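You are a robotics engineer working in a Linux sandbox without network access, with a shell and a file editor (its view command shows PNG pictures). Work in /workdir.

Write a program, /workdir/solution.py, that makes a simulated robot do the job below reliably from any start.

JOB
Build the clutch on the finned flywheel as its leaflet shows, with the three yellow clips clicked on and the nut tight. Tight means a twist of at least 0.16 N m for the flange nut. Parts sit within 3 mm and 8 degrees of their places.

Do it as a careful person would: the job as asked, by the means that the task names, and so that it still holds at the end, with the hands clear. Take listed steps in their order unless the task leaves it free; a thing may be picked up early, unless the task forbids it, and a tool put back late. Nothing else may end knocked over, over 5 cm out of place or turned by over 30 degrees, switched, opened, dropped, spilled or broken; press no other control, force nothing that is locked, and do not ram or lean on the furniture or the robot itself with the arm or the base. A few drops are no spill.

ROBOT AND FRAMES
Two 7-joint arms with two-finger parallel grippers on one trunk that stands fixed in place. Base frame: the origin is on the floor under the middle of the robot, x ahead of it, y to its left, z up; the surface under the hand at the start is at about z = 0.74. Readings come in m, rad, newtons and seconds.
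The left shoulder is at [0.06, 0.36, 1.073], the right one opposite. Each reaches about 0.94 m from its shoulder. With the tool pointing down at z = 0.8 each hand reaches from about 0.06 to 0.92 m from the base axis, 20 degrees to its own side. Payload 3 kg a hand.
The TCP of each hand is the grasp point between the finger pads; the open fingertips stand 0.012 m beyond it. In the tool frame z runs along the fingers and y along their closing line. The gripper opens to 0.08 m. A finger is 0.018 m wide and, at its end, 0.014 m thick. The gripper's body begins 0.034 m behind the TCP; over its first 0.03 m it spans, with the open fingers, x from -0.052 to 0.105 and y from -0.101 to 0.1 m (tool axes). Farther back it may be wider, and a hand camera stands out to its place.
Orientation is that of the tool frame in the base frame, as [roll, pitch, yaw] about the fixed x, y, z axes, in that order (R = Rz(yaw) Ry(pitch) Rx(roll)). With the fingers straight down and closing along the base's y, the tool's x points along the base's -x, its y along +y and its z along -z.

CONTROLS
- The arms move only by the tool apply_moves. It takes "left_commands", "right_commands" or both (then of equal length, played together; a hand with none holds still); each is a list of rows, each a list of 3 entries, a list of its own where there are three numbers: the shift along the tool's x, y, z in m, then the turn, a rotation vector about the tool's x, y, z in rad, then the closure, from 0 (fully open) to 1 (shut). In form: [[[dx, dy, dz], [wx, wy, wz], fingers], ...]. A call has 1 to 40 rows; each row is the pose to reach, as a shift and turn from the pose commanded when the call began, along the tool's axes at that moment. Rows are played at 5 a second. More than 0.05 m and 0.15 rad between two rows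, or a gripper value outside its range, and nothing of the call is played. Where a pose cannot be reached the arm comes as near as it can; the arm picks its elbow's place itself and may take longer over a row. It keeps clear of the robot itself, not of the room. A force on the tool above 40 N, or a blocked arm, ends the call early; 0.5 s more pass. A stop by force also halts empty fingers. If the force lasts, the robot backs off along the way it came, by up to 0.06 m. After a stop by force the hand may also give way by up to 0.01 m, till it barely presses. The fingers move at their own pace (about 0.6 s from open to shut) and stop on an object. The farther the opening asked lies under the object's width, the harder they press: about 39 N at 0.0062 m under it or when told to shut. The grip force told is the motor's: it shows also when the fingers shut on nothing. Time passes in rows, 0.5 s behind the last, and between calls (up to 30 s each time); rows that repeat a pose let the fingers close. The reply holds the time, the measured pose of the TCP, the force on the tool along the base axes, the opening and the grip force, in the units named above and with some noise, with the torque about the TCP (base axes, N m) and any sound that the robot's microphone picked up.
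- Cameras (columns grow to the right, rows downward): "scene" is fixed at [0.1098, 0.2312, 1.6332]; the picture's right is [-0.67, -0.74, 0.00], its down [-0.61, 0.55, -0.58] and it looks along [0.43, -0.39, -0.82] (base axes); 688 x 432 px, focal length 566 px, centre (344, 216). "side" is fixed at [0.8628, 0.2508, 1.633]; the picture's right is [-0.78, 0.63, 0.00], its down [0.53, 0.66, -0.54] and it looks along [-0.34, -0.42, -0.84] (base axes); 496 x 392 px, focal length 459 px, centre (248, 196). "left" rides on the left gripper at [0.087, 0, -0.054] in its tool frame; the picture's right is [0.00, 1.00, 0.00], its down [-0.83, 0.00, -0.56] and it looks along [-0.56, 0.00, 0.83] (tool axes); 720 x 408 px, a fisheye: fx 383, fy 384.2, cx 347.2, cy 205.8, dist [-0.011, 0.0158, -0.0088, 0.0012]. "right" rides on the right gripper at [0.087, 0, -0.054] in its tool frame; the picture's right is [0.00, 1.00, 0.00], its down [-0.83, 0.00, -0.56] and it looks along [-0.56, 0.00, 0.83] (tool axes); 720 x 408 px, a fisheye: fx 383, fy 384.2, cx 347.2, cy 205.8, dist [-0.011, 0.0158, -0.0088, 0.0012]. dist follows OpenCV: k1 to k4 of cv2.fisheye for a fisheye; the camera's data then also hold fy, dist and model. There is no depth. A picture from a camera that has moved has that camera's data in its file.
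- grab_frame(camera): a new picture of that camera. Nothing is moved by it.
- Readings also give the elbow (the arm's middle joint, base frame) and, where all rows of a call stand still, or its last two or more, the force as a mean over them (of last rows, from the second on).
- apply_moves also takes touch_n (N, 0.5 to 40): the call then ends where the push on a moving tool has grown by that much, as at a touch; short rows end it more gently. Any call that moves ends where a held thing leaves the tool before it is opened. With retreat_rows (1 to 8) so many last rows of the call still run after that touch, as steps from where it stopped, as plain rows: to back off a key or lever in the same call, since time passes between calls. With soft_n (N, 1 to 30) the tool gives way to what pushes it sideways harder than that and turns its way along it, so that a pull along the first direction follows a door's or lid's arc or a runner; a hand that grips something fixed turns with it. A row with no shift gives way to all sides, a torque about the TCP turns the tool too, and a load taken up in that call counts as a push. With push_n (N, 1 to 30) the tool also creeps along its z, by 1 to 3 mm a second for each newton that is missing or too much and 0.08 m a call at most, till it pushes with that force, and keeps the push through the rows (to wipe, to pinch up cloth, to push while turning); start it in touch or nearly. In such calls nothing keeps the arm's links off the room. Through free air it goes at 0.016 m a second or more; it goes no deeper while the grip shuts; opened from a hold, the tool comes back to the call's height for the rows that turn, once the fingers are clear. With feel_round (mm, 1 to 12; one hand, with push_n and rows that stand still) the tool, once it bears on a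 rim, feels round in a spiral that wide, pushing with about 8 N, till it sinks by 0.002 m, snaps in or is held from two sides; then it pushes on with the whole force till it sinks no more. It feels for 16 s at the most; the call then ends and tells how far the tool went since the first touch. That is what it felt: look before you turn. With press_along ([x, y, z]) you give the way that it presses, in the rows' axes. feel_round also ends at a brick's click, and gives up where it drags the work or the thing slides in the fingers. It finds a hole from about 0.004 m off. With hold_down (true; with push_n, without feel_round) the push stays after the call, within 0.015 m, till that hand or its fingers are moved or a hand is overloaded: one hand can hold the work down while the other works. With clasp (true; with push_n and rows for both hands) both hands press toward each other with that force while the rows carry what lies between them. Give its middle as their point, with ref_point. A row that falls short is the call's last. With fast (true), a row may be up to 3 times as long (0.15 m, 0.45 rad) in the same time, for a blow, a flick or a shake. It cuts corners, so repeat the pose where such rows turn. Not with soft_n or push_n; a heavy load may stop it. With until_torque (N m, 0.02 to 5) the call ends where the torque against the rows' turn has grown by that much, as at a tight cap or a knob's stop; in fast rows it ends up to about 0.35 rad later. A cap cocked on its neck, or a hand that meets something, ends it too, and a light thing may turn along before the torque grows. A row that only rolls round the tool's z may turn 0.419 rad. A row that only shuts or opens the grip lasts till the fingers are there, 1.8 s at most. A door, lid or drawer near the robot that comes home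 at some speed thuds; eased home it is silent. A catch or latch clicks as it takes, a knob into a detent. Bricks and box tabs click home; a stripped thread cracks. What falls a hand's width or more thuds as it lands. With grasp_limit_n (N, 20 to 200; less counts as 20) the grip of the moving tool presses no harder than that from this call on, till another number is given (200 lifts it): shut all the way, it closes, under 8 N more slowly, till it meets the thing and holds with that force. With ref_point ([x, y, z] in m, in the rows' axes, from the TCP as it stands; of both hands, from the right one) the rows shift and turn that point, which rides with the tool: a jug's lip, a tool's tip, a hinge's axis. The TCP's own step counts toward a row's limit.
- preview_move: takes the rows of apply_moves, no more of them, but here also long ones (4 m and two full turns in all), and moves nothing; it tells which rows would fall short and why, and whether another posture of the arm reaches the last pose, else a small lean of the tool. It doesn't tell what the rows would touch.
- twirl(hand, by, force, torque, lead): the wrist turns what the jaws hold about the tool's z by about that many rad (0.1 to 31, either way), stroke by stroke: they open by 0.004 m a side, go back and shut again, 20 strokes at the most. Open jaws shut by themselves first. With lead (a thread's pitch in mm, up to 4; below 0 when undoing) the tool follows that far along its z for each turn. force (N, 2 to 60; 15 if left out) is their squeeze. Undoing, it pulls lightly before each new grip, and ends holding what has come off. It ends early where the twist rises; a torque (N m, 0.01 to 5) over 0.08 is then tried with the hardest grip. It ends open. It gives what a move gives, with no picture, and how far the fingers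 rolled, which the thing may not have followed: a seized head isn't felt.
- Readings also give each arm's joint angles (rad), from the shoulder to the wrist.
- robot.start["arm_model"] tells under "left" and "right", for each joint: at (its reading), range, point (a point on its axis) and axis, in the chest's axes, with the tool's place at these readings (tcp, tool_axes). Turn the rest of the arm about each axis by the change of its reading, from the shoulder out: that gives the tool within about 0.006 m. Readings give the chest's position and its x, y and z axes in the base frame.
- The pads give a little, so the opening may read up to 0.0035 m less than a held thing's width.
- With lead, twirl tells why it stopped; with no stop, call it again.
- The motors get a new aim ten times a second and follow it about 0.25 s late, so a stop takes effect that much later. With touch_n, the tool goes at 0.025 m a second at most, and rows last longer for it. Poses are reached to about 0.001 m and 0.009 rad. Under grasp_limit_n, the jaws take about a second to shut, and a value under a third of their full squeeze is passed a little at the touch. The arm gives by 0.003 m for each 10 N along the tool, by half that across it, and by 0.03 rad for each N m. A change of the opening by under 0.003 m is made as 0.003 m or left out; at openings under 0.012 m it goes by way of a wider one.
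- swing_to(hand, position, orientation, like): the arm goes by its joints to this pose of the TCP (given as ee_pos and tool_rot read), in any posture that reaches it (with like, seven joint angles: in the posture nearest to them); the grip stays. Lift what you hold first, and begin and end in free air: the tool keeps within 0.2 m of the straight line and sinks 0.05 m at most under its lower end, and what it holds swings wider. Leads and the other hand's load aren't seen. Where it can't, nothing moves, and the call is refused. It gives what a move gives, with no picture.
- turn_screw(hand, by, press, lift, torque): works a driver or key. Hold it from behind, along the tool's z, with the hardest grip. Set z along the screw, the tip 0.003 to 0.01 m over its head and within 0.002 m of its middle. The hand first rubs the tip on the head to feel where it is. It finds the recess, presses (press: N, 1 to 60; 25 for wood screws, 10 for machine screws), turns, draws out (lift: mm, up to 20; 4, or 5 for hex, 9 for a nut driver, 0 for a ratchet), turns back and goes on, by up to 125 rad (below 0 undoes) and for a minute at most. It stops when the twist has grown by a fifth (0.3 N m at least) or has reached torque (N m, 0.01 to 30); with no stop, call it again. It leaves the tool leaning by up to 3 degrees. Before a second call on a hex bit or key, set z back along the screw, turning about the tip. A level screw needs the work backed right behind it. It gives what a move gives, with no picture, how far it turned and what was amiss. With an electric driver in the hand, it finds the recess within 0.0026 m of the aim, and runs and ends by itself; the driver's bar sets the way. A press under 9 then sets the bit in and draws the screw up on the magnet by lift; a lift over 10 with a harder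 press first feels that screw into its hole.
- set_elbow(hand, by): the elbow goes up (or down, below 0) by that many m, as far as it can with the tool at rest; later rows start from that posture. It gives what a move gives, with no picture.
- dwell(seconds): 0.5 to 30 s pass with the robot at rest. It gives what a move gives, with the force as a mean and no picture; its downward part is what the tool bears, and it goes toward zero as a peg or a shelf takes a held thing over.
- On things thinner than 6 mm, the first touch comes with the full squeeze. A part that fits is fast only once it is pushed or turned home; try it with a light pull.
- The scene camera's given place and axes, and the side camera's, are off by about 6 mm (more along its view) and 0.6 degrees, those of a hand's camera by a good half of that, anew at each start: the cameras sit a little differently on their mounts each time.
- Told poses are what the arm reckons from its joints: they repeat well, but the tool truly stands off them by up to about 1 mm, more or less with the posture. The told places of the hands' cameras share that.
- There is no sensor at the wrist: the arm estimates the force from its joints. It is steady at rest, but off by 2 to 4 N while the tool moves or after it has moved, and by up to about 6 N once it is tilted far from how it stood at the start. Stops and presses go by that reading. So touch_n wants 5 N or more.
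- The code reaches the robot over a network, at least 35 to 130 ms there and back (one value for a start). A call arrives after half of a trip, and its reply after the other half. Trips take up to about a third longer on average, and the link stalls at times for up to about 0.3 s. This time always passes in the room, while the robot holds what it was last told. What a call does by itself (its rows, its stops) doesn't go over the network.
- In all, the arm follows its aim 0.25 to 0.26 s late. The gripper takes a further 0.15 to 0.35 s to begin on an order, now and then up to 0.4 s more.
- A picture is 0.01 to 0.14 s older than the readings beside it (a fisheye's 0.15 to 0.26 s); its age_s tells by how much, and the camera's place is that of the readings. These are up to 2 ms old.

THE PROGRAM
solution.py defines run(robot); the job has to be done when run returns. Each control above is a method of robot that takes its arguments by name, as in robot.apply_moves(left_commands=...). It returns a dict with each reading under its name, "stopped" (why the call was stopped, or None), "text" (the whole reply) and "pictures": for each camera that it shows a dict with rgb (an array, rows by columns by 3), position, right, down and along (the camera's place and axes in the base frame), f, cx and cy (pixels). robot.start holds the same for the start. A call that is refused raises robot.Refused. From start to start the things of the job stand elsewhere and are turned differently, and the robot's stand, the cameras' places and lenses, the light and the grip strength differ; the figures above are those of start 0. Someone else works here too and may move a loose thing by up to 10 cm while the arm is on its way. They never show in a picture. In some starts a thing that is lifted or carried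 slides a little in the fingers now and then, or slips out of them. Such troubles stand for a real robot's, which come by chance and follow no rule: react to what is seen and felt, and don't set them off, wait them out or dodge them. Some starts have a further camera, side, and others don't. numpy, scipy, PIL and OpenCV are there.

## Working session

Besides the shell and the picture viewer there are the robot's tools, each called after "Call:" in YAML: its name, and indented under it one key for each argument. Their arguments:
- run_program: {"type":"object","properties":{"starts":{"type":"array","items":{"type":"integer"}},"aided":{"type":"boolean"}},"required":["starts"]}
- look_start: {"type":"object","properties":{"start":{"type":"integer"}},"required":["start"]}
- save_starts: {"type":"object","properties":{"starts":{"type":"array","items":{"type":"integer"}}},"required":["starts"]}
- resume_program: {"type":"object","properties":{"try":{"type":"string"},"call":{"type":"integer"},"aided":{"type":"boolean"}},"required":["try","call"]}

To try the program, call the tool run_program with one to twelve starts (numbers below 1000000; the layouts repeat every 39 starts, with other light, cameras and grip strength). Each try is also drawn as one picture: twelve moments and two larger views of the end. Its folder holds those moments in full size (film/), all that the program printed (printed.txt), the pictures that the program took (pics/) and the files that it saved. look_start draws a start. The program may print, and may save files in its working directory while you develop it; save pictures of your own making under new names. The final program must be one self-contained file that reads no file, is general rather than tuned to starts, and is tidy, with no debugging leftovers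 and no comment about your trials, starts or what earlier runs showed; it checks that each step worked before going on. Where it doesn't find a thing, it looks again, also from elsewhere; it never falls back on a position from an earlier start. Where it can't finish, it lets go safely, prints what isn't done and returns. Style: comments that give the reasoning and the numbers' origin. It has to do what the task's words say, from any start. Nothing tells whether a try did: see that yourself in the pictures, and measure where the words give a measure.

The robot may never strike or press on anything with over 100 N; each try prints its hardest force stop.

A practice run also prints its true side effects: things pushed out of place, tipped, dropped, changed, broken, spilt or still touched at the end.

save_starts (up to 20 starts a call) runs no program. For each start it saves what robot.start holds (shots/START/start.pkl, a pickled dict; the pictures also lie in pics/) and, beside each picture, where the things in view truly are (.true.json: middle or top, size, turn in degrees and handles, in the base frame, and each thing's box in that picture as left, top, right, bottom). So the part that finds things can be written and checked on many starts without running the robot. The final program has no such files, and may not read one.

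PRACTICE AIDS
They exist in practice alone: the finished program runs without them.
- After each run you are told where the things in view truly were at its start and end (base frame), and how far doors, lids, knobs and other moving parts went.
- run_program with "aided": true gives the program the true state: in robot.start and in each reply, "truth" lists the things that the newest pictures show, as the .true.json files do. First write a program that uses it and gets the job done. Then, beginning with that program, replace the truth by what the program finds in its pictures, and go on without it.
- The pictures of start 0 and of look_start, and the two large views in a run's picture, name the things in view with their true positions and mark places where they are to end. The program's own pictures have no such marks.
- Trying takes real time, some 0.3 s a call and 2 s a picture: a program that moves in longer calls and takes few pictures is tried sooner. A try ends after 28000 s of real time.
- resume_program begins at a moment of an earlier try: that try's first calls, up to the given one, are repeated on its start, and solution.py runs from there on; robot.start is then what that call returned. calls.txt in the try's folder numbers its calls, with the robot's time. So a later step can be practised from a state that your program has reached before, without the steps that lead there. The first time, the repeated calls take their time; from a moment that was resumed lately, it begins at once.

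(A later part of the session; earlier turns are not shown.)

```bash
cd /workdir && wc -l src/*.py && cat dev/build.sh && cat src/70_job.py
```

```text
   101 src/10_base.py
   222 src/20_shapes.py
   317 src/30_vision.py
   230 src/40_hand.py
   279 src/50_bench.py
   290 src/60_plan.py
   827 src/70_job.py
  2266 total
#!/bin/bash
# build.sh extra.py ... : core + extras -> solution.py
cd /workdir; cat src/[1-8]*.py "$@" > solution.py; python3 -m py_compile solution.py


# ---------------------------------------------------------------------------
# Handling
# ---------------------------------------------------------------------------

class Load:
    """A part in the fingers. held is its pose in the tool frame as last seen, as_taken the same when it was gripped."""

    def __init__(self, part, grip, held):
        self.part, self.grip, self.held, self.width = part, grip, held, grip.hand.opening
        self.as_taken = held
        self.yaw = None         # the tool's yaw over its seat, once that is chosen

    def hang(self, lean):
        """How far the part, the fingertips, or (with 3 mm to spare) the gripper's body reach below the TCP."""
        gripper = np.array([(-9, 0, 12), (9, 0, 12), (-55, 0, -32)]) * MM
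        points = np.vstack([Part(self.part.shape, self.held).rims(), gripper])
        return -(points @ tool_axes(0.0, lean)[2]).min()

    def tcp_for(self, place, yaw, lean=0.0, point=(0, 0, 0)):
        """Where the TCP has to be for this point of the part to be at that place."""
        return place - tool_axes(yaw, lean) @ self.held(point)


def back_to(height, pos, yaw, lean):
    """The point at this height on the tool's axis."""
    axis = tool_axes(yaw, lean)[:, 2]
    return pos + axis * (height - pos[2]) / axis[2]


class Handler:
    """Looks for parts, takes them, carries them and puts them down."""

    def __init__(self, robot):
        self.hands = [Hand(robot, side) for side in ("left", "right")]
        self.bench = Bench()
        self.attempt = None         # the grip that is being tried, as in Bench.mishaps
        self.last_held = self.hands[0].pos      # where a hand last had a part: a fallen one is sought there first

    def free_height(self, hand):
        """The TCP's height at which the fingers and their load pass 16 mm over the stud, or a nut on its tip."""
        top = STUD_TOP + NUT_TOP * self.bench.count_seated(DRUM)
        return self.bench.level + (top + 16) * MM + (hand.load.hang(hand.lean) if hand.load else TIP)

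    def go(self, hand, pos, yaw=None, lean=None, **options):
        """A straight move that has to arrive."""
        # After a push the hand stands off the pose that it was sent to, which a second move takes out.
        if hand.move(pos, yaw, lean, **options) and np.linalg.norm(hand.pos - pos) > 3 * MM:
            hand.move(pos, **options)
        self.check(hand, pos)

    def check(self, hand, pos):
        """Poses are reached to about 1 mm, and 20 N would push the hand 6 mm off."""
        self.check_load(hand)
        if hand.stopped or np.linalg.norm(hand.pos - pos) > 6 * MM:
            raise Trouble(f"the {hand.side} hand did not get where it was sent")

    def check_load(self, hand):
        """Jaws that have closed by more than their pads can give have lost their load."""
        if hand.load:
            self.last_held = hand.pos
        if hand.load and hand.opening < hand.load.width - 3.5 * MM:
            name, hand.load = hand.load.part.shape.name, None
            raise Trouble(f"the {name} has left the fingers")

    def rise(self, hand, height=None):
        height = height or self.free_height(hand)
        if hand.pos[2] < height - 3 * MM:
            self.go(hand, back_to(height, hand.pos, hand.yaw, hand.lean))

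    def route(self, hand, end):
        """Stances that lead to this one, and whether they leave enough room.

        Where turning on the way would be tight, the hand turns upright on the spot: at either end
        of the way, or at a hub in front of its shoulder, well off the wall.
        """
        hub = np.append(hand.shoulder[:2] + (0.45, -0.2 * hand.out), max(hand.pos[2], end[0][2]))
        routes = [[end]] + [[(at, np.clip(yaw, *hand.yaw_range(at)), 0.0) for yaw in (hand.yaw, end[1])] + [end]
                            for at in (hand.pos, end[0], hub)]

        def room(tool):
            """To the sides, and to what lies on the table, which the free height clears by some 20 mm."""
            return min(hand.room(self.bench.fixtures, tool, hand.opening), tool.pos[2] - self.free_height(hand) + 0.02)

        def least_room(route):
            postures = [hand.joints] + [hand.posture(*stance) for stance in route]
            return (min(room(hand.chain(joints)[0]) for leg in zip(postures, postures[1:])
                        for joints in np.linspace(*leg, 2 + int(abs(leg[1] - leg[0]).max() / 0.1)))
                    - max(hand.stretch(*stance) > REACH for stance in route))

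        # No route has more room than its ends.
        enough = min(0.015, room(hand.pose) - 2 * MM, room(tool_pose(*end)) - 2 * MM)
        route = next((route for route in routes if least_room(route) >= enough), None)
        return route or max(routes, key=least_room), bool(route)

    def travel(self, hand, pos, yaw, lean=0.0):
        """Go up, across and, if pos is lower than the free height, stop above it."""
        end = (back_to(max(self.free_height(hand), pos[2]), pos, yaw, lean), yaw, lean)
        # A swing that untwists the arm sags by up to 40 mm, so it may have to begin higher.
        for lift in (0, 0.04, 0.08):
            self.rise(hand, self.free_height(hand) + lift)
            route, roomy = self.route(hand, end)
            if roomy:
                break
        for stance in route:
            if np.linalg.norm(stance[0] - hand.pos) > 2 * MM or hand.turn_to(*stance[1:]) > 0.03:
                hand.swing(*stance)
                self.check(hand, stance[0])

    def carry(self, hand, pos, yaw, lean=0.0):
        """Take the load to above pos on the low way. False, with no move made, if there is none."""
        way = low_way(self.bench, hand, pos, yaw, lean)
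        if way:
            if way[0][0][2] > hand.pos[2] + 2 * MM:
                self.go(hand, way[0][0], pace=0.012)
            hand.follow(way[1:])
            self.check(hand, way[-1][0])
        return bool(way)

    def park(self, hand):
        """High up in front of its own shoulder, a hand is out of the other's way and of its pictures."""
        pos = np.array([0.38, 0.36 * hand.out, self.bench.level + 0.31])
        if np.linalg.norm(hand.pos - pos) > 0.02:
            self.travel(hand, pos, 0.0)

    def use(self, hand):
        """Only one hand is over the table at a time."""
        for other in self.hands:
            if other is not hand:
                self.park(other)

    def survey(self, again=False):
        """Picture the whole table from 0.25 m up, in three rows, and find everything anew.

        The rows cover what the hands can reach, with each place in several pictures. To look again,
        rows are added in between and farther out, as far as the last survey showed room for them.
        """
        bench, views = self.bench, []
        for hand, rows, extra in zip(self.hands, ((0.17,), (-0.35, -0.09)), ((0.04, 0.3), (-0.44, -0.22))):
            self.use(hand)
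            hand.set_jaws(WIDE)
            mine, xs = [], [0.37, 0.51, 0.64, 0.77]
            for y in sorted(rows + extra * again):
                for x in xs:
                    pos = np.array([x + 0.05 * (y in extra), y, bench.level + 0.25])
                    if y in rows or (hand.stretch(pos, 0.0) < REACH
                                     and hand.room(bench.fixtures, tool_pose(pos, 0.0), WIDE) > 0.015):
                        self.travel(hand, pos, 0.0)
                        mine.append(hand.look())
                xs.reverse()
            if hand.wood is None:       # most of what these pictures show is the table
                find_pads(hand, mine[0])
                hand.wood = np.median(np.vstack([view.chroma[view.clear > 0] for view in mine]), axis=0) @ (1, 1j)
            views += mine
        bench.take_in(views)

    def look_at_shims(self):
        """Picture the shims closely from two sides, which tells how each lies. The rack is found by them."""
        bench = self.bench
        shims = sorted((part for part in bench.loose if part.shape is SHIM), key=lambda part: part.middle[1])
        while shims:
            centre = np.append(shims[len(shims) // 2].middle[:2], bench.level)
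            # The right hand has just ended the survey, so it is preferred.
            hand = min(self.hands, key=lambda h: apart(h.shoulder, centre) - 0.1 * (h.side == "right"))
            self.use(hand)
            yaw, views = bearing(centre - hand.shoulder), []
            for aside in (0.035, -0.035):
                self.travel(hand, centre + 0.13 * UP + aside * heading(yaw + np.pi / 2), yaw)
                views.append(hand.look())
            bench.rack = bench.rack or find_rack(views, centre)
            # These pictures take in a whole rack from its middle.
            for shim in [shim for shim in shims if apart(shim.middle, centre) < 0.075]:
                shims.remove(shim)
                shim.pose = bench.find_rest(views, shim)

    def locate(self, view, part, least=0.5):
        """Measure an upright part that should be within 15 mm of where it was seen last. False if it is not there."""
        shape, starts = part.shape, [part.pose]
        for _, pose in search(view, shape, part.middle, 0.015, max(0.4 * MM, shape.radius / 70), 2):
            if shape.period:
                starts.append(Pose.flat(pose.pos, part.yaw + wrap(pose.yaw - part.yaw, shape.period)))
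            else:
                starts.append(Pose(pose.pos, part.pose.axes))
        if part is self.bench.flywheel:
            starts += [turn_to_match([view], shape, start) for start in starts]
        pose = likeliest([view], shape, [fit([view], shape, start, on_table(shape)) for start in starts])
        if not believed(view, shape, pose, least):
            return False
        part.pose = stand_clip([view], pose.pos) if shape is CLIP else pose
        return True

    def locate_flywheel(self, view):
        """Measure it anew, wherever within 15 mm it stands and however it is turned."""
        flywheel = self.bench.flywheel
        # The drum hides much of the flywheel, and is then the better mark.
        drum = Part(DRUM, Pose(flywheel.middle + DRUM_SEAT * MM * UP))
        if self.bench.count_seated(BUSH) and self.locate(view, drum):
            flywheel.pose.pos[:2] = drum.middle[:2]
        if not self.locate(view, flywheel):
            raise Trouble("the flywheel is not where it was")

    def study(self, place, shapes, but=None):
        """Picture a place from three sides. Returns a part of one of these shapes that lies there, or None."""
        bench, place = self.bench, np.append(place[:2], self.bench.level)
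        hand = max(self.hands, key=lambda h: len(viewpoints(bench, h, place)) - apart(h.shoulder, place))
        stances = viewpoints(bench, hand, place)
        if not stances:
            return None
        self.use(hand)
        hand.set_jaws(WIDE)
        views, others = [], [other for other in bench.parts() if other not in (but, bench.rack)]
        for stance in stances:
            self.travel(hand, *stance)
            views.append(hand.look())
            for other in others:
                other.hide_in(views[-1])
        spots = odd_spots(views, place, 0.07, MM, others)[:2]
        spots += [place] * all(apart(place, spot) > 4 * MM for spot in spots)
        part, merit = max((find_any_way(views, shape, spot) for shape in shapes for spot in spots),
                          key=lambda found: found[1])
        # The right shape scores 0.6 or more, a wrong one under 0.4.
        return part if merit > 0.5 and bench.on_top(part.middle) else None

    def find_again(self, part):
        """A part that is not seen upright where it was may have fallen over there."""
        found = self.study(part.middle, [part.shape], part)
        if not found:
            self.bench.ghosts.append((part.shape, part.middle))
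            raise Trouble(f"the {part.shape.name} is not where it was")
        part.pose, axis = found.pose, found.pose.axes[:, 2]
        # The ends of a lying clip look alike. If it was put down lying, it still points the same way.
        if part.shape is CLIP and abs(axis[2]) < 0.5 and axis @ part.axis < 0:
            part.pose = part.pose @ CLIP_FLIPPED

    def find_fallen(self):
        """Study up to six places where something unknown lies, for as long as a part is missing."""
        bench, studied = self.bench, []
        for spot in sorted(bench.spots, key=lambda spot: apart(spot, self.last_held)):
            shapes = list(filter(bench.missing, KIT))
            if shapes and len(studied) < 6 and all(apart(spot, other) > 0.025 for other in studied):
                studied.append(spot)
                if part := self.study(spot, shapes):
                    bench.add(part)

    def examine(self, part, grip):
        """Hover over a part as for this grip, and measure it and its neighbours."""
        hand = grip.hand
        if part.fallen and not self.bench.racked(part):
            return          # it has just been studied
        self.use(hand)
        self.attempt = (hand, *grip.stance(part)[:2])
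        self.travel(hand, *grip.stance(part))
        view = hand.look()
        for other in self.bench.loose:
            if other is not part and apart(other.middle, part.middle) < 0.09:
                pose = fit([view], other.shape, other.pose, on_table(other.shape), (10, 6, 3, 2))
                if match([view], other.shape, pose) > 0.7:
                    other.pose = pose
        if part is self.bench.flywheel:
            self.locate_flywheel(view)
        # An upright part shows 80 % of its edges or more, a shoe on its back still 60 %.
        elif not self.locate(view, part, 0.7):
            self.find_again(part)

    def take(self, part, grip):
        """Grip a part, see how it sits in the fingers, and lift it by 15 mm."""
        hand, shape, hold = grip.hand, part.shape, grip.hold
        self.use(hand)
        hand.set_jaws(grip.opening)
        pos, yaw, lean = grip.stance(part)
        self.attempt = (hand, pos, yaw)
        if apart(back_to(hand.pos[2], pos, yaw, lean), hand.pos) > 0.01 or hand.turn_to(yaw, lean) > 0.1:
            self.travel(hand, pos, yaw, lean)
        # The last picture is taken with the fingertips still 12 mm or more above the part.
        low = max(part.rims()[:, 2].max() + 0.012 + TIP, pos[2] + 0.03)
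        self.go(hand, back_to(low, pos, yaw, lean), yaw, lean)
        view = hand.look()
        part.pose = fit([view], shape, part.pose, on_table(shape))
        if match([view], shape, part.pose) < 0.4:
            raise Trouble(f"the {shape.name} is not where it was")
        pos, yaw, lean = grip.stance(part)
< truncated lines 295-547 >
...]) < 5 * MM
                    or np.linalg.norm(hand.wrist(poses[-1]) - hand.shoulder) > REACH
                    or not hand.can_follow(hand.posture(*grip.stance(flywheel)), poses)):
                return np.inf
            return (cost + abs(wrap(toward - flywheel.yaw - 1.7, TURN / 3))
                    + 100 * max(0.04 - np.linalg.norm((obstacles - landing)[:, :2], axis=1).min(), 0)
                    + sum(2 + 2 * np.cos(toward - earlier) for earlier in self.tipped))

        plans = [(cost, grip, grip.stance(flywheel)[1] + side)
                 for cost, grip in grips(bench, flywheel, [hand], [0.0]) for side in (np.pi / 2, -np.pi / 2)]
        rated = [(rate(*plan), *plan[1:]) for plan in plans]
        cost, grip, toward = min(rated, key=lambda plan: plan[0], default=[np.inf] * 3)
        if cost == np.inf:
            return self.fetch(flywheel, self.staging(), self.suits_flywheel)
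        self.take(flywheel, grip)
        self.tipped.append(toward)
        poses = path(grip, toward)
        self.go(hand, poses[0].pos + 2 * MM * UP, pace=0.005)
        hand.pass_through(poses + poses[-1:] * 4 + poses[::-1])
        self.check(hand, poses[0].pos)
        self.release(hand, grip.opening)

    def measure_flywheel(self, view):
        """It stands loose, and each part that goes on may shift it by a millimetre or two."""
        flywheel, shape = self.bench.flywheel, self.bench.flywheel.shape
        start = Pose.flat(np.append(flywheel.middle[:2], self.bench.level), flywheel.yaw)
        flywheel.pose = fit([view], shape, start, spread(2, 0.2, 0, 0.03), (8, 5, 3, 2, 2))
        if match([view], shape, flywheel.pose) < 0.45:
            self.locate_flywheel(view)
            if self.worker.load and abs(wrap(flywheel.yaw - start.yaw)) > 0.15:
                raise Trouble("the flywheel has been turned")

    def aim(self, seat):
        """The TCP's place with the load on its seat, its place with the load 3 mm over the pin or stud, and the yaw."""
        load, target = self.worker.load, self.bench.flywheel.pose @ seat
        shape, yaw = load.part.shape, load.yaw
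        if shape is SHOE:       # it turns a little as the jaws close, and has to meet two pins
            yaw += wrap(target.yaw - (Pose(axes=tool_axes(yaw)) @ load.held).yaw)
        goal = load.tcp_for(target.pos, yaw)
        top = PIVOT_TOP if shape in (SHIM, SHOE, CLIP) else STUD_TOP
        return goal, np.append(goal[:2], self.bench.level + (top + 3) * MM + load.hang(0.0)), yaw

    def bring_over(self, seat):
        """Carry the load to beside the flywheel, see there whether it has slid, and go in to above its seat."""
        bench, hand = self.bench, self.worker
        shape, centre = hand.load.part.shape, bench.flywheel.middle
        middle = (bench.flywheel.pose @ seat)(shape.middle)
        outward = heading(bearing((middle if shape in (SHIM, SHOE, CLIP) else hand.pos) - centre))
        _, above, yaw = self.aim(seat)
        beside = self.carry(hand, above + (beside_flywheel(shape) - apart(middle, centre)) * outward + 2 * MM * UP, yaw)
        bench.pending = (shape, seat)       # should it slip out from here on, it may well land on its seat
        if beside:
            view = hand.look()
            self.measure_load(hand, view)
            if shape is not DRUM:       # which may hide it from here
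                self.measure_flywheel(view)
            _, above, yaw = self.aim(seat)
            self.rise(hand, above[2] + 4 * MM)
            self.go(hand, np.append(above[:2], hand.pos[2]), yaw, pace=0.012)
        else:
            self.travel(hand, above, yaw)

    def line_up(self, seat):
        """Bring the load exactly over the pin or stud that it goes onto. Returns the TCP's place once it is seated.

        Part and flywheel are measured in the same picture, so that what is left of the camera's error cancels.
        """
        hand = self.worker
        self.rise(hand, self.aim(seat)[1][2])
        for _ in range(4):
            view = hand.look()
            self.measure_load(hand, view)
            self.measure_flywheel(view)
            goal, above, yaw = self.aim(seat)
            # Only a picture from just above the pin counts. 0.012 rad is 0.35 mm at a shoe's guide pin.
            low = hand.pos[2] < above[2] + 6 * MM
            if low and apart(goal, hand.pos) < 0.4 * MM and abs(yaw - hand.yaw) < 0.012:
                break
            if not low or apart(goal, hand.pos) > 1.5 * MM or abs(yaw - hand.yaw) > 0.008:
                self.go(hand, np.append(goal[:2], max(hand.pos[2], above[2])), yaw)
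            if not low:
                self.go(hand, above, pace=0.005, touch_n=8)
            hand.settle(above)
        return goal

    def lower(self, pos, pace=0.002, touch_n=6):
        """Go down to pos till something is felt; returns by how much the hand stays above it."""
        self.worker.move(np.append(self.worker.pos[:2], pos[2]), pace=pace, touch_n=touch_n)
        self.check_load(self.worker)
        return self.worker.pos[2] - pos[2]

    def drop_shim(self, goal):
        # The fingertips stop 2 mm over the guide pins; the shim falls the rest of the way down its pivot.
        self.lower((self.bench.level + 33 * MM + TIP) * UP)
        return self.worker.pos[2] - goal[2] < (PIVOT_TOP - DISC_TOP - 1.5) * MM

    def lower_shoe(self, goal):
        # 2.5 mm above its seat the gripper's body is still 3 mm clear of the stud.
        # The pivot's chamfer guides it the last half millimetre, which takes some 6 N.
        short = self.lower(goal + 2.5 * MM * UP, touch_n=13)
        if short > 1.5 * MM:
            self.worker.ease()
        # A fingertip that meets the next shoe stops it 5 mm short, but on both its pins; the guide pin's tip, 7 mm.
        return short < 5.8 * MM

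    def click_clip(self, goal):
        hand = self.worker
        # It meets its pin 3.5 mm above the seat, and snaps on at 25 N or less.
        if self.lower(goal, 0.001, 5) > 5 * MM:
            return False
        for force in (28, 32):
            if not hand.snapped:
                hand.press_slowly(force)
        return True

    def lower_bush(self, goal):
        hand = self.worker
        # The shaft's shoulder would stop it 30 mm above its seat. Once past that, it may be a push fit.
        if self.lower(goal, 0.003, 10) > 26 * MM:
            return False
        hand.press(20, 10)
        hand.ease()
        return True

    def lower_drum(self, goal):
        hand = self.worker
        # Its bore meets the bush 18 mm above the seat, and may be a push fit on it.
        if self.lower(goal, 0.003) > 21 * MM:
            return False
        hand.press(28, 16)
        hand.ease()
        return True

    def start_nut(self, goal):
        # The stud's tip enters it by 3 mm before the thread begins, 7.5 mm above the seat.
        if self.lower(goal, 0.001, 5) > 9.5 * MM:
            return False
        self.worker.roll(STROKE, LEAD * STROKE)
        return True

    def find_on_seat(self, shape, seat, yaw=None):
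        """The pose, on the flywheel, of a part that is on its seat or up to 18 mm above it; else None.

        yaw is the turn of a nut or drum, if that is known.
        """
        view, flywheel = self.worker.look(), self.bench.flywheel
        self.measure_flywheel(view)
        behind, poses = (assembly(self.bench.seated), flywheel.pose), []
        for height in np.arange(0, 19, 2) * MM:
            pose = flywheel.pose @ seat.nudged(np.r_[height * UP, 0, 0, 0])
            if shape in (DRUM, NUT):
                pose = turn_to_match([view], shape, pose) if yaw is None else Pose.flat(pose.pos, yaw)
            poses.append(fit([view], shape, pose, spread(0.3, 2, 0.02, 0.05 * bool(shape.period)), behind=behind))
        pose = likeliest([view], shape, poses, behind)
        if believed(view, shape, pose, 0.6, behind):
            return flywheel.pose.inverse() @ pose

    def make_sure(self, shape, seat):
        """See that the part is home, else bring it home; then note it there."""
        bench, hand = self.bench, self.worker
        self.use(hand)
        # A clip that has not clicked stands only 2 mm proud. Unless it was heard to snap, it is pushed once more.
        unsure = shape is CLIP and not hand.snapped
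        for attempt in range(4):        # each further look is from another side
            yaw = hand.mid_yaw(bench.flywheel.middle) + STROKE / 2 if shape is NUT else hand.yaw
            if attempt:
                yaw += 0.7 * np.sign(hand.mid_yaw(bench.flywheel.middle) - yaw)
            self.travel(hand, bench.flywheel.middle + 0.11 * UP + 0.015 * heading(yaw), yaw)
            found = self.find_on_seat(shape, seat)
            if not found and attempt:
                bench.note(pending=None)
                if shape is NUT:
                    self.clear_stud()
                return False
            if not found:
                continue
            if shape is NUT:
                found = self.screw_down(found, seat)
            # A shim that hangs on its pin is taken down by the shoe. The others get half of the 8 degrees allowed,
            # and 2 mm of the 3, as a height is measured to a millimetre.
            if shape in (SHIM, NUT) or found.pos[2] - seat.pos[2] < 2 * MM and found.tilt < 0.07 and not unsure:
                bench.note(seated=(shape, Pose.flat(np.append(found.pos[:2], seat.pos[2]), found.yaw)))
                self.moves = 0
                return True
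            self.push_home(shape, found)
            unsure = False
        raise Trouble(f"the {shape.name} does not go home")

    def push_home(self, shape, found):
        """Push with the fingertips on a part that stands proud of its seat."""
        bench, hand = self.bench, self.worker
        # Where the fingertips go, and how far apart: on the drum's web and the bush's shoulder, else shut on top.
        point, opening = {DRUM: ((0, 0, DRUM_WEB), 40), BUSH: ((0, 0, BUSH_FLANGE), 23), CLIP: ((0, 0, CLIP_TOP), 0),
                          SHOE: ((*27 * heading(0.7)[:2], SHOE_TOP), 0)}[shape]
        tips = (bench.flywheel.pose @ found)(np.array(point) * MM)
        yaw = bearing(bench.flywheel.middle - tips) if shape in (CLIP, SHOE) else hand.yaw + np.pi / 2
        hand.set_jaws(opening * MM)
        self.travel(hand, tips, hand.wound(yaw, tips))
        self.lower(tips + TIP * UP, 0.004)
        if shape is CLIP:
            hand.press_slowly(30)
        else:
            hand.press(28 if shape is DRUM else 15, 14)
            hand.ease()
        self.release(hand, 30 * MM + opening * MM)

    def clear_stud(self):
        """A nut that is not seen square on the stud may sit cocked on its tip. If the jaws meet it, take it off."""
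        hand, nut = self.worker, Part(NUT, Pose(self.bench.flywheel.middle + (STUD_TOP - 5) * MM * UP))
        grip = Grip(hand, Hold((0, 0, 3), [], 44, 19), hand.mid_yaw(nut.middle) - STROKE / 2, 0.0)
        pos, yaw, _ = grip.stance(nut)
        hand.set_jaws(grip.opening)
        self.travel(hand, pos, yaw)
        self.lower(pos, 0.004)
        hand.set_jaws(0.0)
        if hand.opening < 14 * MM:      # the bare stud
            return self.release(hand, grip.opening)
        hand.roll(-STROKE, -LEAD * STROKE)
        hand.load = Load(nut, grip, hand.pose.inverse() @ nut.pose)
        hand.load.width = min(hand.opening, 19 * MM)        # it may yet turn its flats to the jaws
        raise Trouble("the nut sat cocked on the stud")

    def screw_down(self, nut, seat):
        """Turn the nut stroke by stroke till it is tight. Poses are on the flywheel."""
        bench, hand = self.bench, self.worker
        hand.set_jaws(30 * MM)
        idle = []
        for _ in range(18):         # its 7.5 mm take 9 strokes
            top_yaw, there = hand.mid_yaw(bench.flywheel.middle) + STROKE / 2, bench.flywheel.pose @ nut
            yaw = top_yaw + wrap(there.yaw + np.pi / 2 - top_yaw, TURN / 6)
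            self.go(hand, there.pos + (5 * MM + TIP) * UP, yaw, pace=0.005)
            self.grip_nut()
            idle.append(hand.torque[2])
            if nut.pos[2] - seat.pos[2] > 2.5 * MM:     # a stroke is 0.83 mm, so this one cannot bring it home
                hand.roll(STROKE, LEAD * STROKE)
            elif self.pull_tight(np.median(idle)):
                self.release(hand, 30 * MM)
                return nut
            hand.set_jaws(30 * MM)
            hand.roll(np.round((hand.yaw - top_yaw) / (TURN / 6)) * TURN / 6)
            nut = self.find_on_seat(NUT, seat, hand.yaw + np.pi / 2)
            if not nut:
                raise Trouble("the nut is not to be seen on the stud")
        raise Trouble("the nut does not get tight")

    def grip_nut(self):
        """Shut the jaws on the flats. Off them, their width tells how far to turn, but not which way."""
        hand = self.worker
        for way in (1, -1, 1, -1):
            hand.set_jaws(0.0)
            width = hand.opening + 0.5 * MM         # what the pads give
            if 17 * MM < width < 19.7 * MM:
                return
            hand.set_jaws(30 * MM)
            hand.roll(way * (TURN / 12 - np.arccos(min(width / (22 * MM), 1))))     # the corners are 22 mm apart
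        raise Trouble("the jaws do not meet the nut's flats")

    def pull_tight(self, idle):
        """One more stroke; True if it took enough twist. idle is what the torque reads with no load.

        The flywheel stands loose and turns along at 0.1 N m. Pushed onto the table with 20 N it holds
        about 0.4 N m, and its slipping then keeps the thread from harm. The torque's reading is off by up to
        0.3 N m, so it counts only if the pictures show that the flywheel did slip in a last, slow turn.
        """
        hand, flywheel = self.worker, self.bench.flywheel
        hand.roll(STROKE - 0.3, step=0.13, wait=6, push_n=20, until_torque=0.3)
        self.locate_flywheel(hand.look())
        before = flywheel.yaw
        hand.roll(0.25, step=0.03, wait=6, push_n=20)
        twist = hand.torque[2] - idle
        hand.roll(-0.01)
        hand.ease()
        self.locate_flywheel(hand.look())
        # It is the drum's holes that show the turn.
        return twist > TIGHT and wrap(before - flywheel.yaw, DRUM.period) > 0.15


def run(robot):
    """Build the clutch, or say what is not done; either way end with the hands empty and clear."""
    job = Job(robot)
    try:
        job.build()
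        print("The clutch is built.")
    except (Trouble, robot.Refused) as trouble:
        job.let_go()
        missing = [f"{len(seats) - job.bench.count_seated(shape)} x {shape.name}"
                   for shape, seats in SEATS.items() if job.bench.count_seated(shape) < len(seats)]
        print(f"Given up, as {trouble}. Not done: {', '.join(missing)}.")
    for hand in job.hands:
        try:
            job.park(hand)
        except (Trouble, robot.Refused) as trouble:
            print(f"While drawing back: {trouble}.")
```

```bash
cd /workdir && sed -n 292,550p src/70_job.py
```

```text
        # The pads give by up to 3.5 mm. On a fallen part they may miss its flange, which is 8 mm wider than the rest.
        if not max(hold.width - (10 if part.fallen else 4) * MM, hold.width / 2) < hand.opening < hold.width + 3 * MM:
            raise Trouble(f"the jaws closed to {hand.opening / MM:.1f} mm on the {shape.name}")
        held = hand.pose.inverse() @ part.pose
        held.pos[1] -= (hand.pose.inverse()(Pose.flat(part.pose.pos, part.yaw)(hold.point)))[1]   # the jaws centre it
        view = hand.look()
        held = view.tool.inverse() @ refit(view, shape, view.tool @ held, on_table(shape), heading(yaw))
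        hand.load, self.attempt = Load(part, grip, held), None
        self.go(hand, back_to(hand.pos[2] + 0.015, hand.pos, hand.yaw, lean), pace=0.005)

    def measure_load(self, hand, view):
        """See whether the load still sits as it was taken.

        One camera cannot tell how far along its line of sight a part is; that was known only while the part lay
        on the table. So it is fitted across that line alone, and once it has slid it has to be taken anew.
        """
        load, shape = hand.load, hand.load.part.shape
        start = view.tool @ load.as_taken
        sight = start(shape.middle + shape.height / 2 * UP) - view.camera.pos
        across = np.cross(sight, view.tool.axes[:, 1]) / np.linalg.norm(sight)
        doubt = spread(0, 0, 0.02, 0.03 * bool(shape.period))
        doubt[:3, :2] = np.c_[across, 0.5 * view.tool.axes[:, 1]] * MM
        pose = refit(view, shape, start, doubt, across)
        load.held = view.tool.inverse() @ pose
        # A part that sits still is found within 0.3 mm, with 60 % of its edges or more.
        if (match([view], shape, pose) < 0.45 or pose.tilt > 0.12
                or np.linalg.norm(pose(shape.middle) - start(shape.middle)) > 0.7 * MM):
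            raise Slid(f"the {shape.name} has slid in the fingers")
        Part(shape, pose).hide_in(view)

    def put_down(self, hand, near, suits=lambda part: True):
        """Set the load on the bare table, at a place and turn that suit what is to follow."""
        load, lean = hand.load, hand.load.grip.last_lean
        part, shape = load.part, load.part.shape
        obstacles, opening, hang = self.bench.obstacles(part), load.grip.hold.opening, load.hang(lean)
        for place in free_places(self.bench, part, near)[:1500:3]:      # neighbouring places are much alike
            tries = []
            for yaw in ALL_ROUND[::2]:
                yaw = hand.wound(yaw, place)
                pos = np.append(load.tcp_for(place, yaw, lean, shape.middle)[:2], place[2] + hang)
                tries.append((effort(hand, obstacles, pos, yaw, lean, opening), pos, yaw))
            for cost, pos, yaw in sorted(tries, key=lambda t: t[0])[:3]:
                turned = (tool_pose(pos, yaw, lean) @ load.held).yaw if shape.period else 0.0
                part.pose = Pose.flat(place, turned) @ Pose(-shape.middle)
                if cost < np.inf and suits(part) and hand.reaches(pos, yaw, lean):
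                    if not self.carry(hand, pos, yaw, lean):
                        self.travel(hand, pos, yaw, lean)
                        self.go(hand, back_to(pos[2] + 0.02, pos, yaw, lean), pace=0.015)
                    hand.move(pos - 0.5 * MM * UP, pace=0.003, touch_n=6)
                    self.check_load(hand)
                    part.axis = (hand.pose @ load.held).axes[:, 2]
                    self.release(hand, opening)
                    return
        raise Trouble(f"there is no free place for the {shape.name}")

    def release(self, hand, opening):
        """Open the jaws and draw them back along the fingers."""
        hand.set_jaws(opening)
        hand.load = None
        self.rise(hand)


# ---------------------------------------------------------------------------
# The job
# ---------------------------------------------------------------------------

STROKE = 4 * TURN / 6           # four flats of the nut, well within the last joint's range
LEAD = 1.25 * MM / TURN         # the M8 stud's thread, per rad
TIGHT = 0.16                    # N m, as asked
SLOPE = 0.85                    # the tilt at which a loose part slides, even at a friction of 1
PATIENCE = 20                   # setbacks after which the job is given up


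class Job(Handler):
    """Puts the parts onto the flywheel. The worker is the hand that does so."""

    def __init__(self, robot):
        super().__init__(robot)
        self.worker, self.calibrated = None, []
        self.moves = 0              # how often a part was moved since the last one was seated
        self.tipped = []            # the yaws toward which the flywheel has been tipped

    def build(self):
        """The leaflet's order: shims, shoes, clips, bush, drum, nut."""
        setbacks, ready = 0, False
        for shape, seats in SEATS.items():
            while self.bench.count_seated(shape) < len(seats):
                try:
                    if not ready:
                        self.prepare()
                        ready = True
                    if self.bench.pending:
                        self.make_sure(*self.bench.pending)
                    else:
                        self.mount(shape)
                except Trouble as trouble:
                    setbacks += 1
                    print(f"Setback {setbacks}: {trouble}.")
                    if setbacks >= PATIENCE:
                        raise
                    self.bench.mishaps += [self.attempt] * bool(self.attempt)
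                    self.let_go()
                    ready, self.attempt = False, None

    def let_go(self):
        """Put down what is held and draw the hands back."""
        for hand in self.hands:
            for _ in range(2):
                try:
                    if hand.load:
                        self.bench.note(pending=None)
                        self.put_down(hand, self.staging())
                except Trouble as trouble:
                    print(f"While putting down: {trouble}.")
            if hand.load:       # then it is set on whatever is below it
                hand.move(np.append(hand.pos[:2], self.bench.level + TIP), pace=0.005, touch_n=6)
                hand.load = None
            if hand.closure == 1:
                hand.set_jaws(hand.opening + 8 * MM)
            if hand.pos[2] < self.free_height(hand) - 3 * MM:
                hand.move(back_to(self.free_height(hand), hand.pos, hand.yaw, hand.lean), pace=0.015)

    def staging(self):
        """A point between the flywheel and the robot's middle, near which parts are put down."""
        return (self.bench.flywheel.middle + (0.5, -0.1 if self.worker is self.hands[1] else 0.1, 0)) / 2

    def prepare(self):
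        """Find everything, see that a hand can work all round the flywheel, and measure that closely."""
        bench = self.bench
        self.survey()
        if any(map(bench.missing, KIT)):
            self.survey(again=True)
        self.look_at_shims()
        self.find_fallen()
        flywheel = bench.flywheel
        by_nearness = sorted(self.hands, key=lambda h: apart(h.shoulder, flywheel.middle) - 0.1 * (h is self.worker))
        able = [hand for hand in by_nearness if can_work(bench, hand, flywheel.middle)]
        self.worker = hand = (able or by_nearness)[0]
        if not able or any(in_the_way(bench, part, self.hands) is flywheel for part in bench.loose):
            self.fetch(flywheel, flywheel.middle, self.suits_flywheel)
        self.use(hand)
        hand.set_jaws(WIDE)
        # A first picture from higher up finds the flywheel. Three more, from all round, calibrate the camera.
        views = []
        for i, turn in enumerate((-0.7,) if hand in self.calibrated else (-0.7, -2.1, 0.7, 2.1)):
            yaw = hand.mid_yaw(flywheel.middle) - hand.out * turn
            self.travel(hand, flywheel.middle + (0.1 + 0.04 * (i == 0)) * UP + 0.015 * heading(yaw), yaw)
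            views.append(hand.look())
            if i == 0:
                self.locate_flywheel(views[0])
        if hand not in self.calibrated:
            flywheel.pose = calibrate(hand, views, flywheel.shape, flywheel.pose)
            if match(views, flywheel.shape, flywheel.pose) < 0.55:
                raise Trouble("the pictures of the flywheel do not agree")
            bench.level = flywheel.pose.pos[2]
            self.calibrated.append(hand)

    def suits_flywheel(self, flywheel):
        """A place that stays good even if the flywheel is set down 10 mm off."""
        return (can_work(self.bench, self.worker, flywheel.middle + (0.01, 0, 0))
                and not any(in_the_way(self.bench, part, self.hands) is flywheel for part in self.bench.loose))

    def fetch(self, part, near, suits):
        """Bring a part to where the working hand can take it upright, with either hand and leaning if need be."""
        for examined in (False, True):      # the closer look may change the choice
            options = grips(self.bench, part, self.hands, LEANS)
            if not options:
                raise Trouble(f"no hand can get at the {part.shape.name}")
            grip = min(options, key=lambda pair: pair[0] + 0.3 * (pair[1].hand is not self.worker))[1]
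            if not examined:
                self.examine(part, grip)
        self.take(part, grip)
        self.put_down(grip.hand, near, suits)

    def mount(self, shape):
        """Get one more part of this kind onto the flywheel, or at least nearer to it."""
        bench, hand = self.bench, self.worker
        parts = [part for part in bench.loose if part.shape is shape]
        hand.snapped = False
        self.moves += 1
        if self.moves % 12 == 0:        # even a part on its head and out of reach takes only half as many
            raise Trouble("moving parts about does not help")
        if bench.missing(shape):
            # It may have fallen onto the flywheel: onto a seat, or else beside one.
            if any(self.make_sure(shape, seat) for seat in free_seats(bench, shape)):
                return
            self.tip_flywheel()
            raise Trouble(f"a {shape.name} was not to be seen on the table")
        part = min(parts, key=lambda p: (not straight_on(bench, p, hand), apart(p.middle, bench.flywheel.middle)))
        plan = straight_on(bench, part, hand)
        if plan:
            self.examine(part, plan[0])
            plan = straight_on(bench, part, hand)
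        if not plan:
            other = in_the_way(bench, part, self.hands)
            if other is bench.flywheel:
                return self.fetch(other, other.middle, self.suits_flywheel)
            if other:
                return self.fetch(other, self.staging(), lambda p: straight_on(bench, p, hand))
            return self.fetch(part, self.staging(), lambda p: straight_on(bench, p, hand))
        grip, seat = plan
        self.take(part, grip)
        try:
            self.put_on(part, seat)
        except Slid as slid:
            print(f"Putting it back, as {slid}.")
            bench.note(pending=None)
            self.put_down(hand, self.staging(), lambda p: straight_on(bench, p, hand))

    def put_on(self, part, seat):
        """Each kind of part has its own way in, which returns False where the part lands on the pin's tip instead."""
        bench, hand, shape = self.bench, self.worker, part.shape
        insert = {SHIM: self.drop_shim, SHOE: self.lower_shoe, CLIP: self.click_clip,
                  BUSH: self.lower_bush, DRUM: self.lower_drum, NUT: self.start_nut}[shape]
        # The yaw is chosen once: so low, a turn to another one would sweep the fingers through the shaft.
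        hand.load.yaw = seat_yaw(bench, shape, seat, hand.load.grip)[1]
        self.bring_over(seat)
        if not any(insert(self.line_up(seat)) for _ in range(2)):
            raise Trouble(f"the {shape.name} would not go on")
        bench.loose.remove(part)
        self.release(hand, hand.opening + 8 * MM)
        bench.note(pending=(shape, seat))
        if not self.make_sure(shape, seat):
            raise Trouble(f"the {shape.name} is not on its seat")

    def tip_flywheel(self):
        """Tip it over its rim, so that what lies loose on it slides off. Seated parts stay on their pins.

        It is tipped along the jaws' closing line; across that line it would only swivel between the pads.
        """
        bench, hand, flywheel = self.bench, self.worker, self.bench.flywheel
        obstacles = bench.obstacles(flywheel)

        def path(grip, toward):
            # The arm gives by 2 mm under the flywheel's weight, which is to rest on the rim.
            rim, hinge = flywheel.middle + DISC.radius * heading(toward), heading(toward + np.pi / 2)
            return [Pose(rim - 2 * MM * UP, spin(angle * hinge)) @ Pose(-rim) @ tool_pose(*grip.stance(flywheel))
                    for angle in np.linspace(0, SLOPE, 13)]

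        def rate(cost, grip, toward):
            # What slides off lands 25 mm beyond the rim. It gets by best where no pivot pin stands.
            poses, landing = path(grip, toward), flywheel.middle + (DISC.radius + 0.025) * heading(toward)
            if (np.linalg.norm(bench.bare - landing, axis=1).min() > 0.02
                    or min(hand.room(obstacles, pose, grip.hold.width) for pose in poses[::3]) < 5 * MM
                    or np.linalg.norm(hand.wrist(poses[-1]) - hand.shoulder) > REACH
                    or not hand.can_follow(hand.posture(*grip.stance(flywheel)), poses)):
                return np.inf
            return (cost + abs(wrap(toward - flywheel.yaw - 1.7, TURN / 3))
                    + 100 * max(0.04 - np.linalg.norm((obstacles - landing)[:, :2], axis=1).min(), 0)
                    + sum(2 + 2 * np.cos(toward - earlier) for earlier in self.tipped))

        plans = [(cost, grip, grip.stance(flywheel)[1] + side)
                 for cost, grip in grips(bench, flywheel, [hand], [0.0]) for side in (np.pi / 2, -np.pi / 2)]
        rated = [(rate(*plan), *plan[1:]) for plan in plans]
        cost, grip, toward = min(rated, key=lambda plan: plan[0], default=[np.inf] * 3)
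        if cost == np.inf:
            return self.fetch(flywheel, self.staging(), self.suits_flywheel)
        self.take(flywheel, grip)
        self.tipped.append(toward)
```

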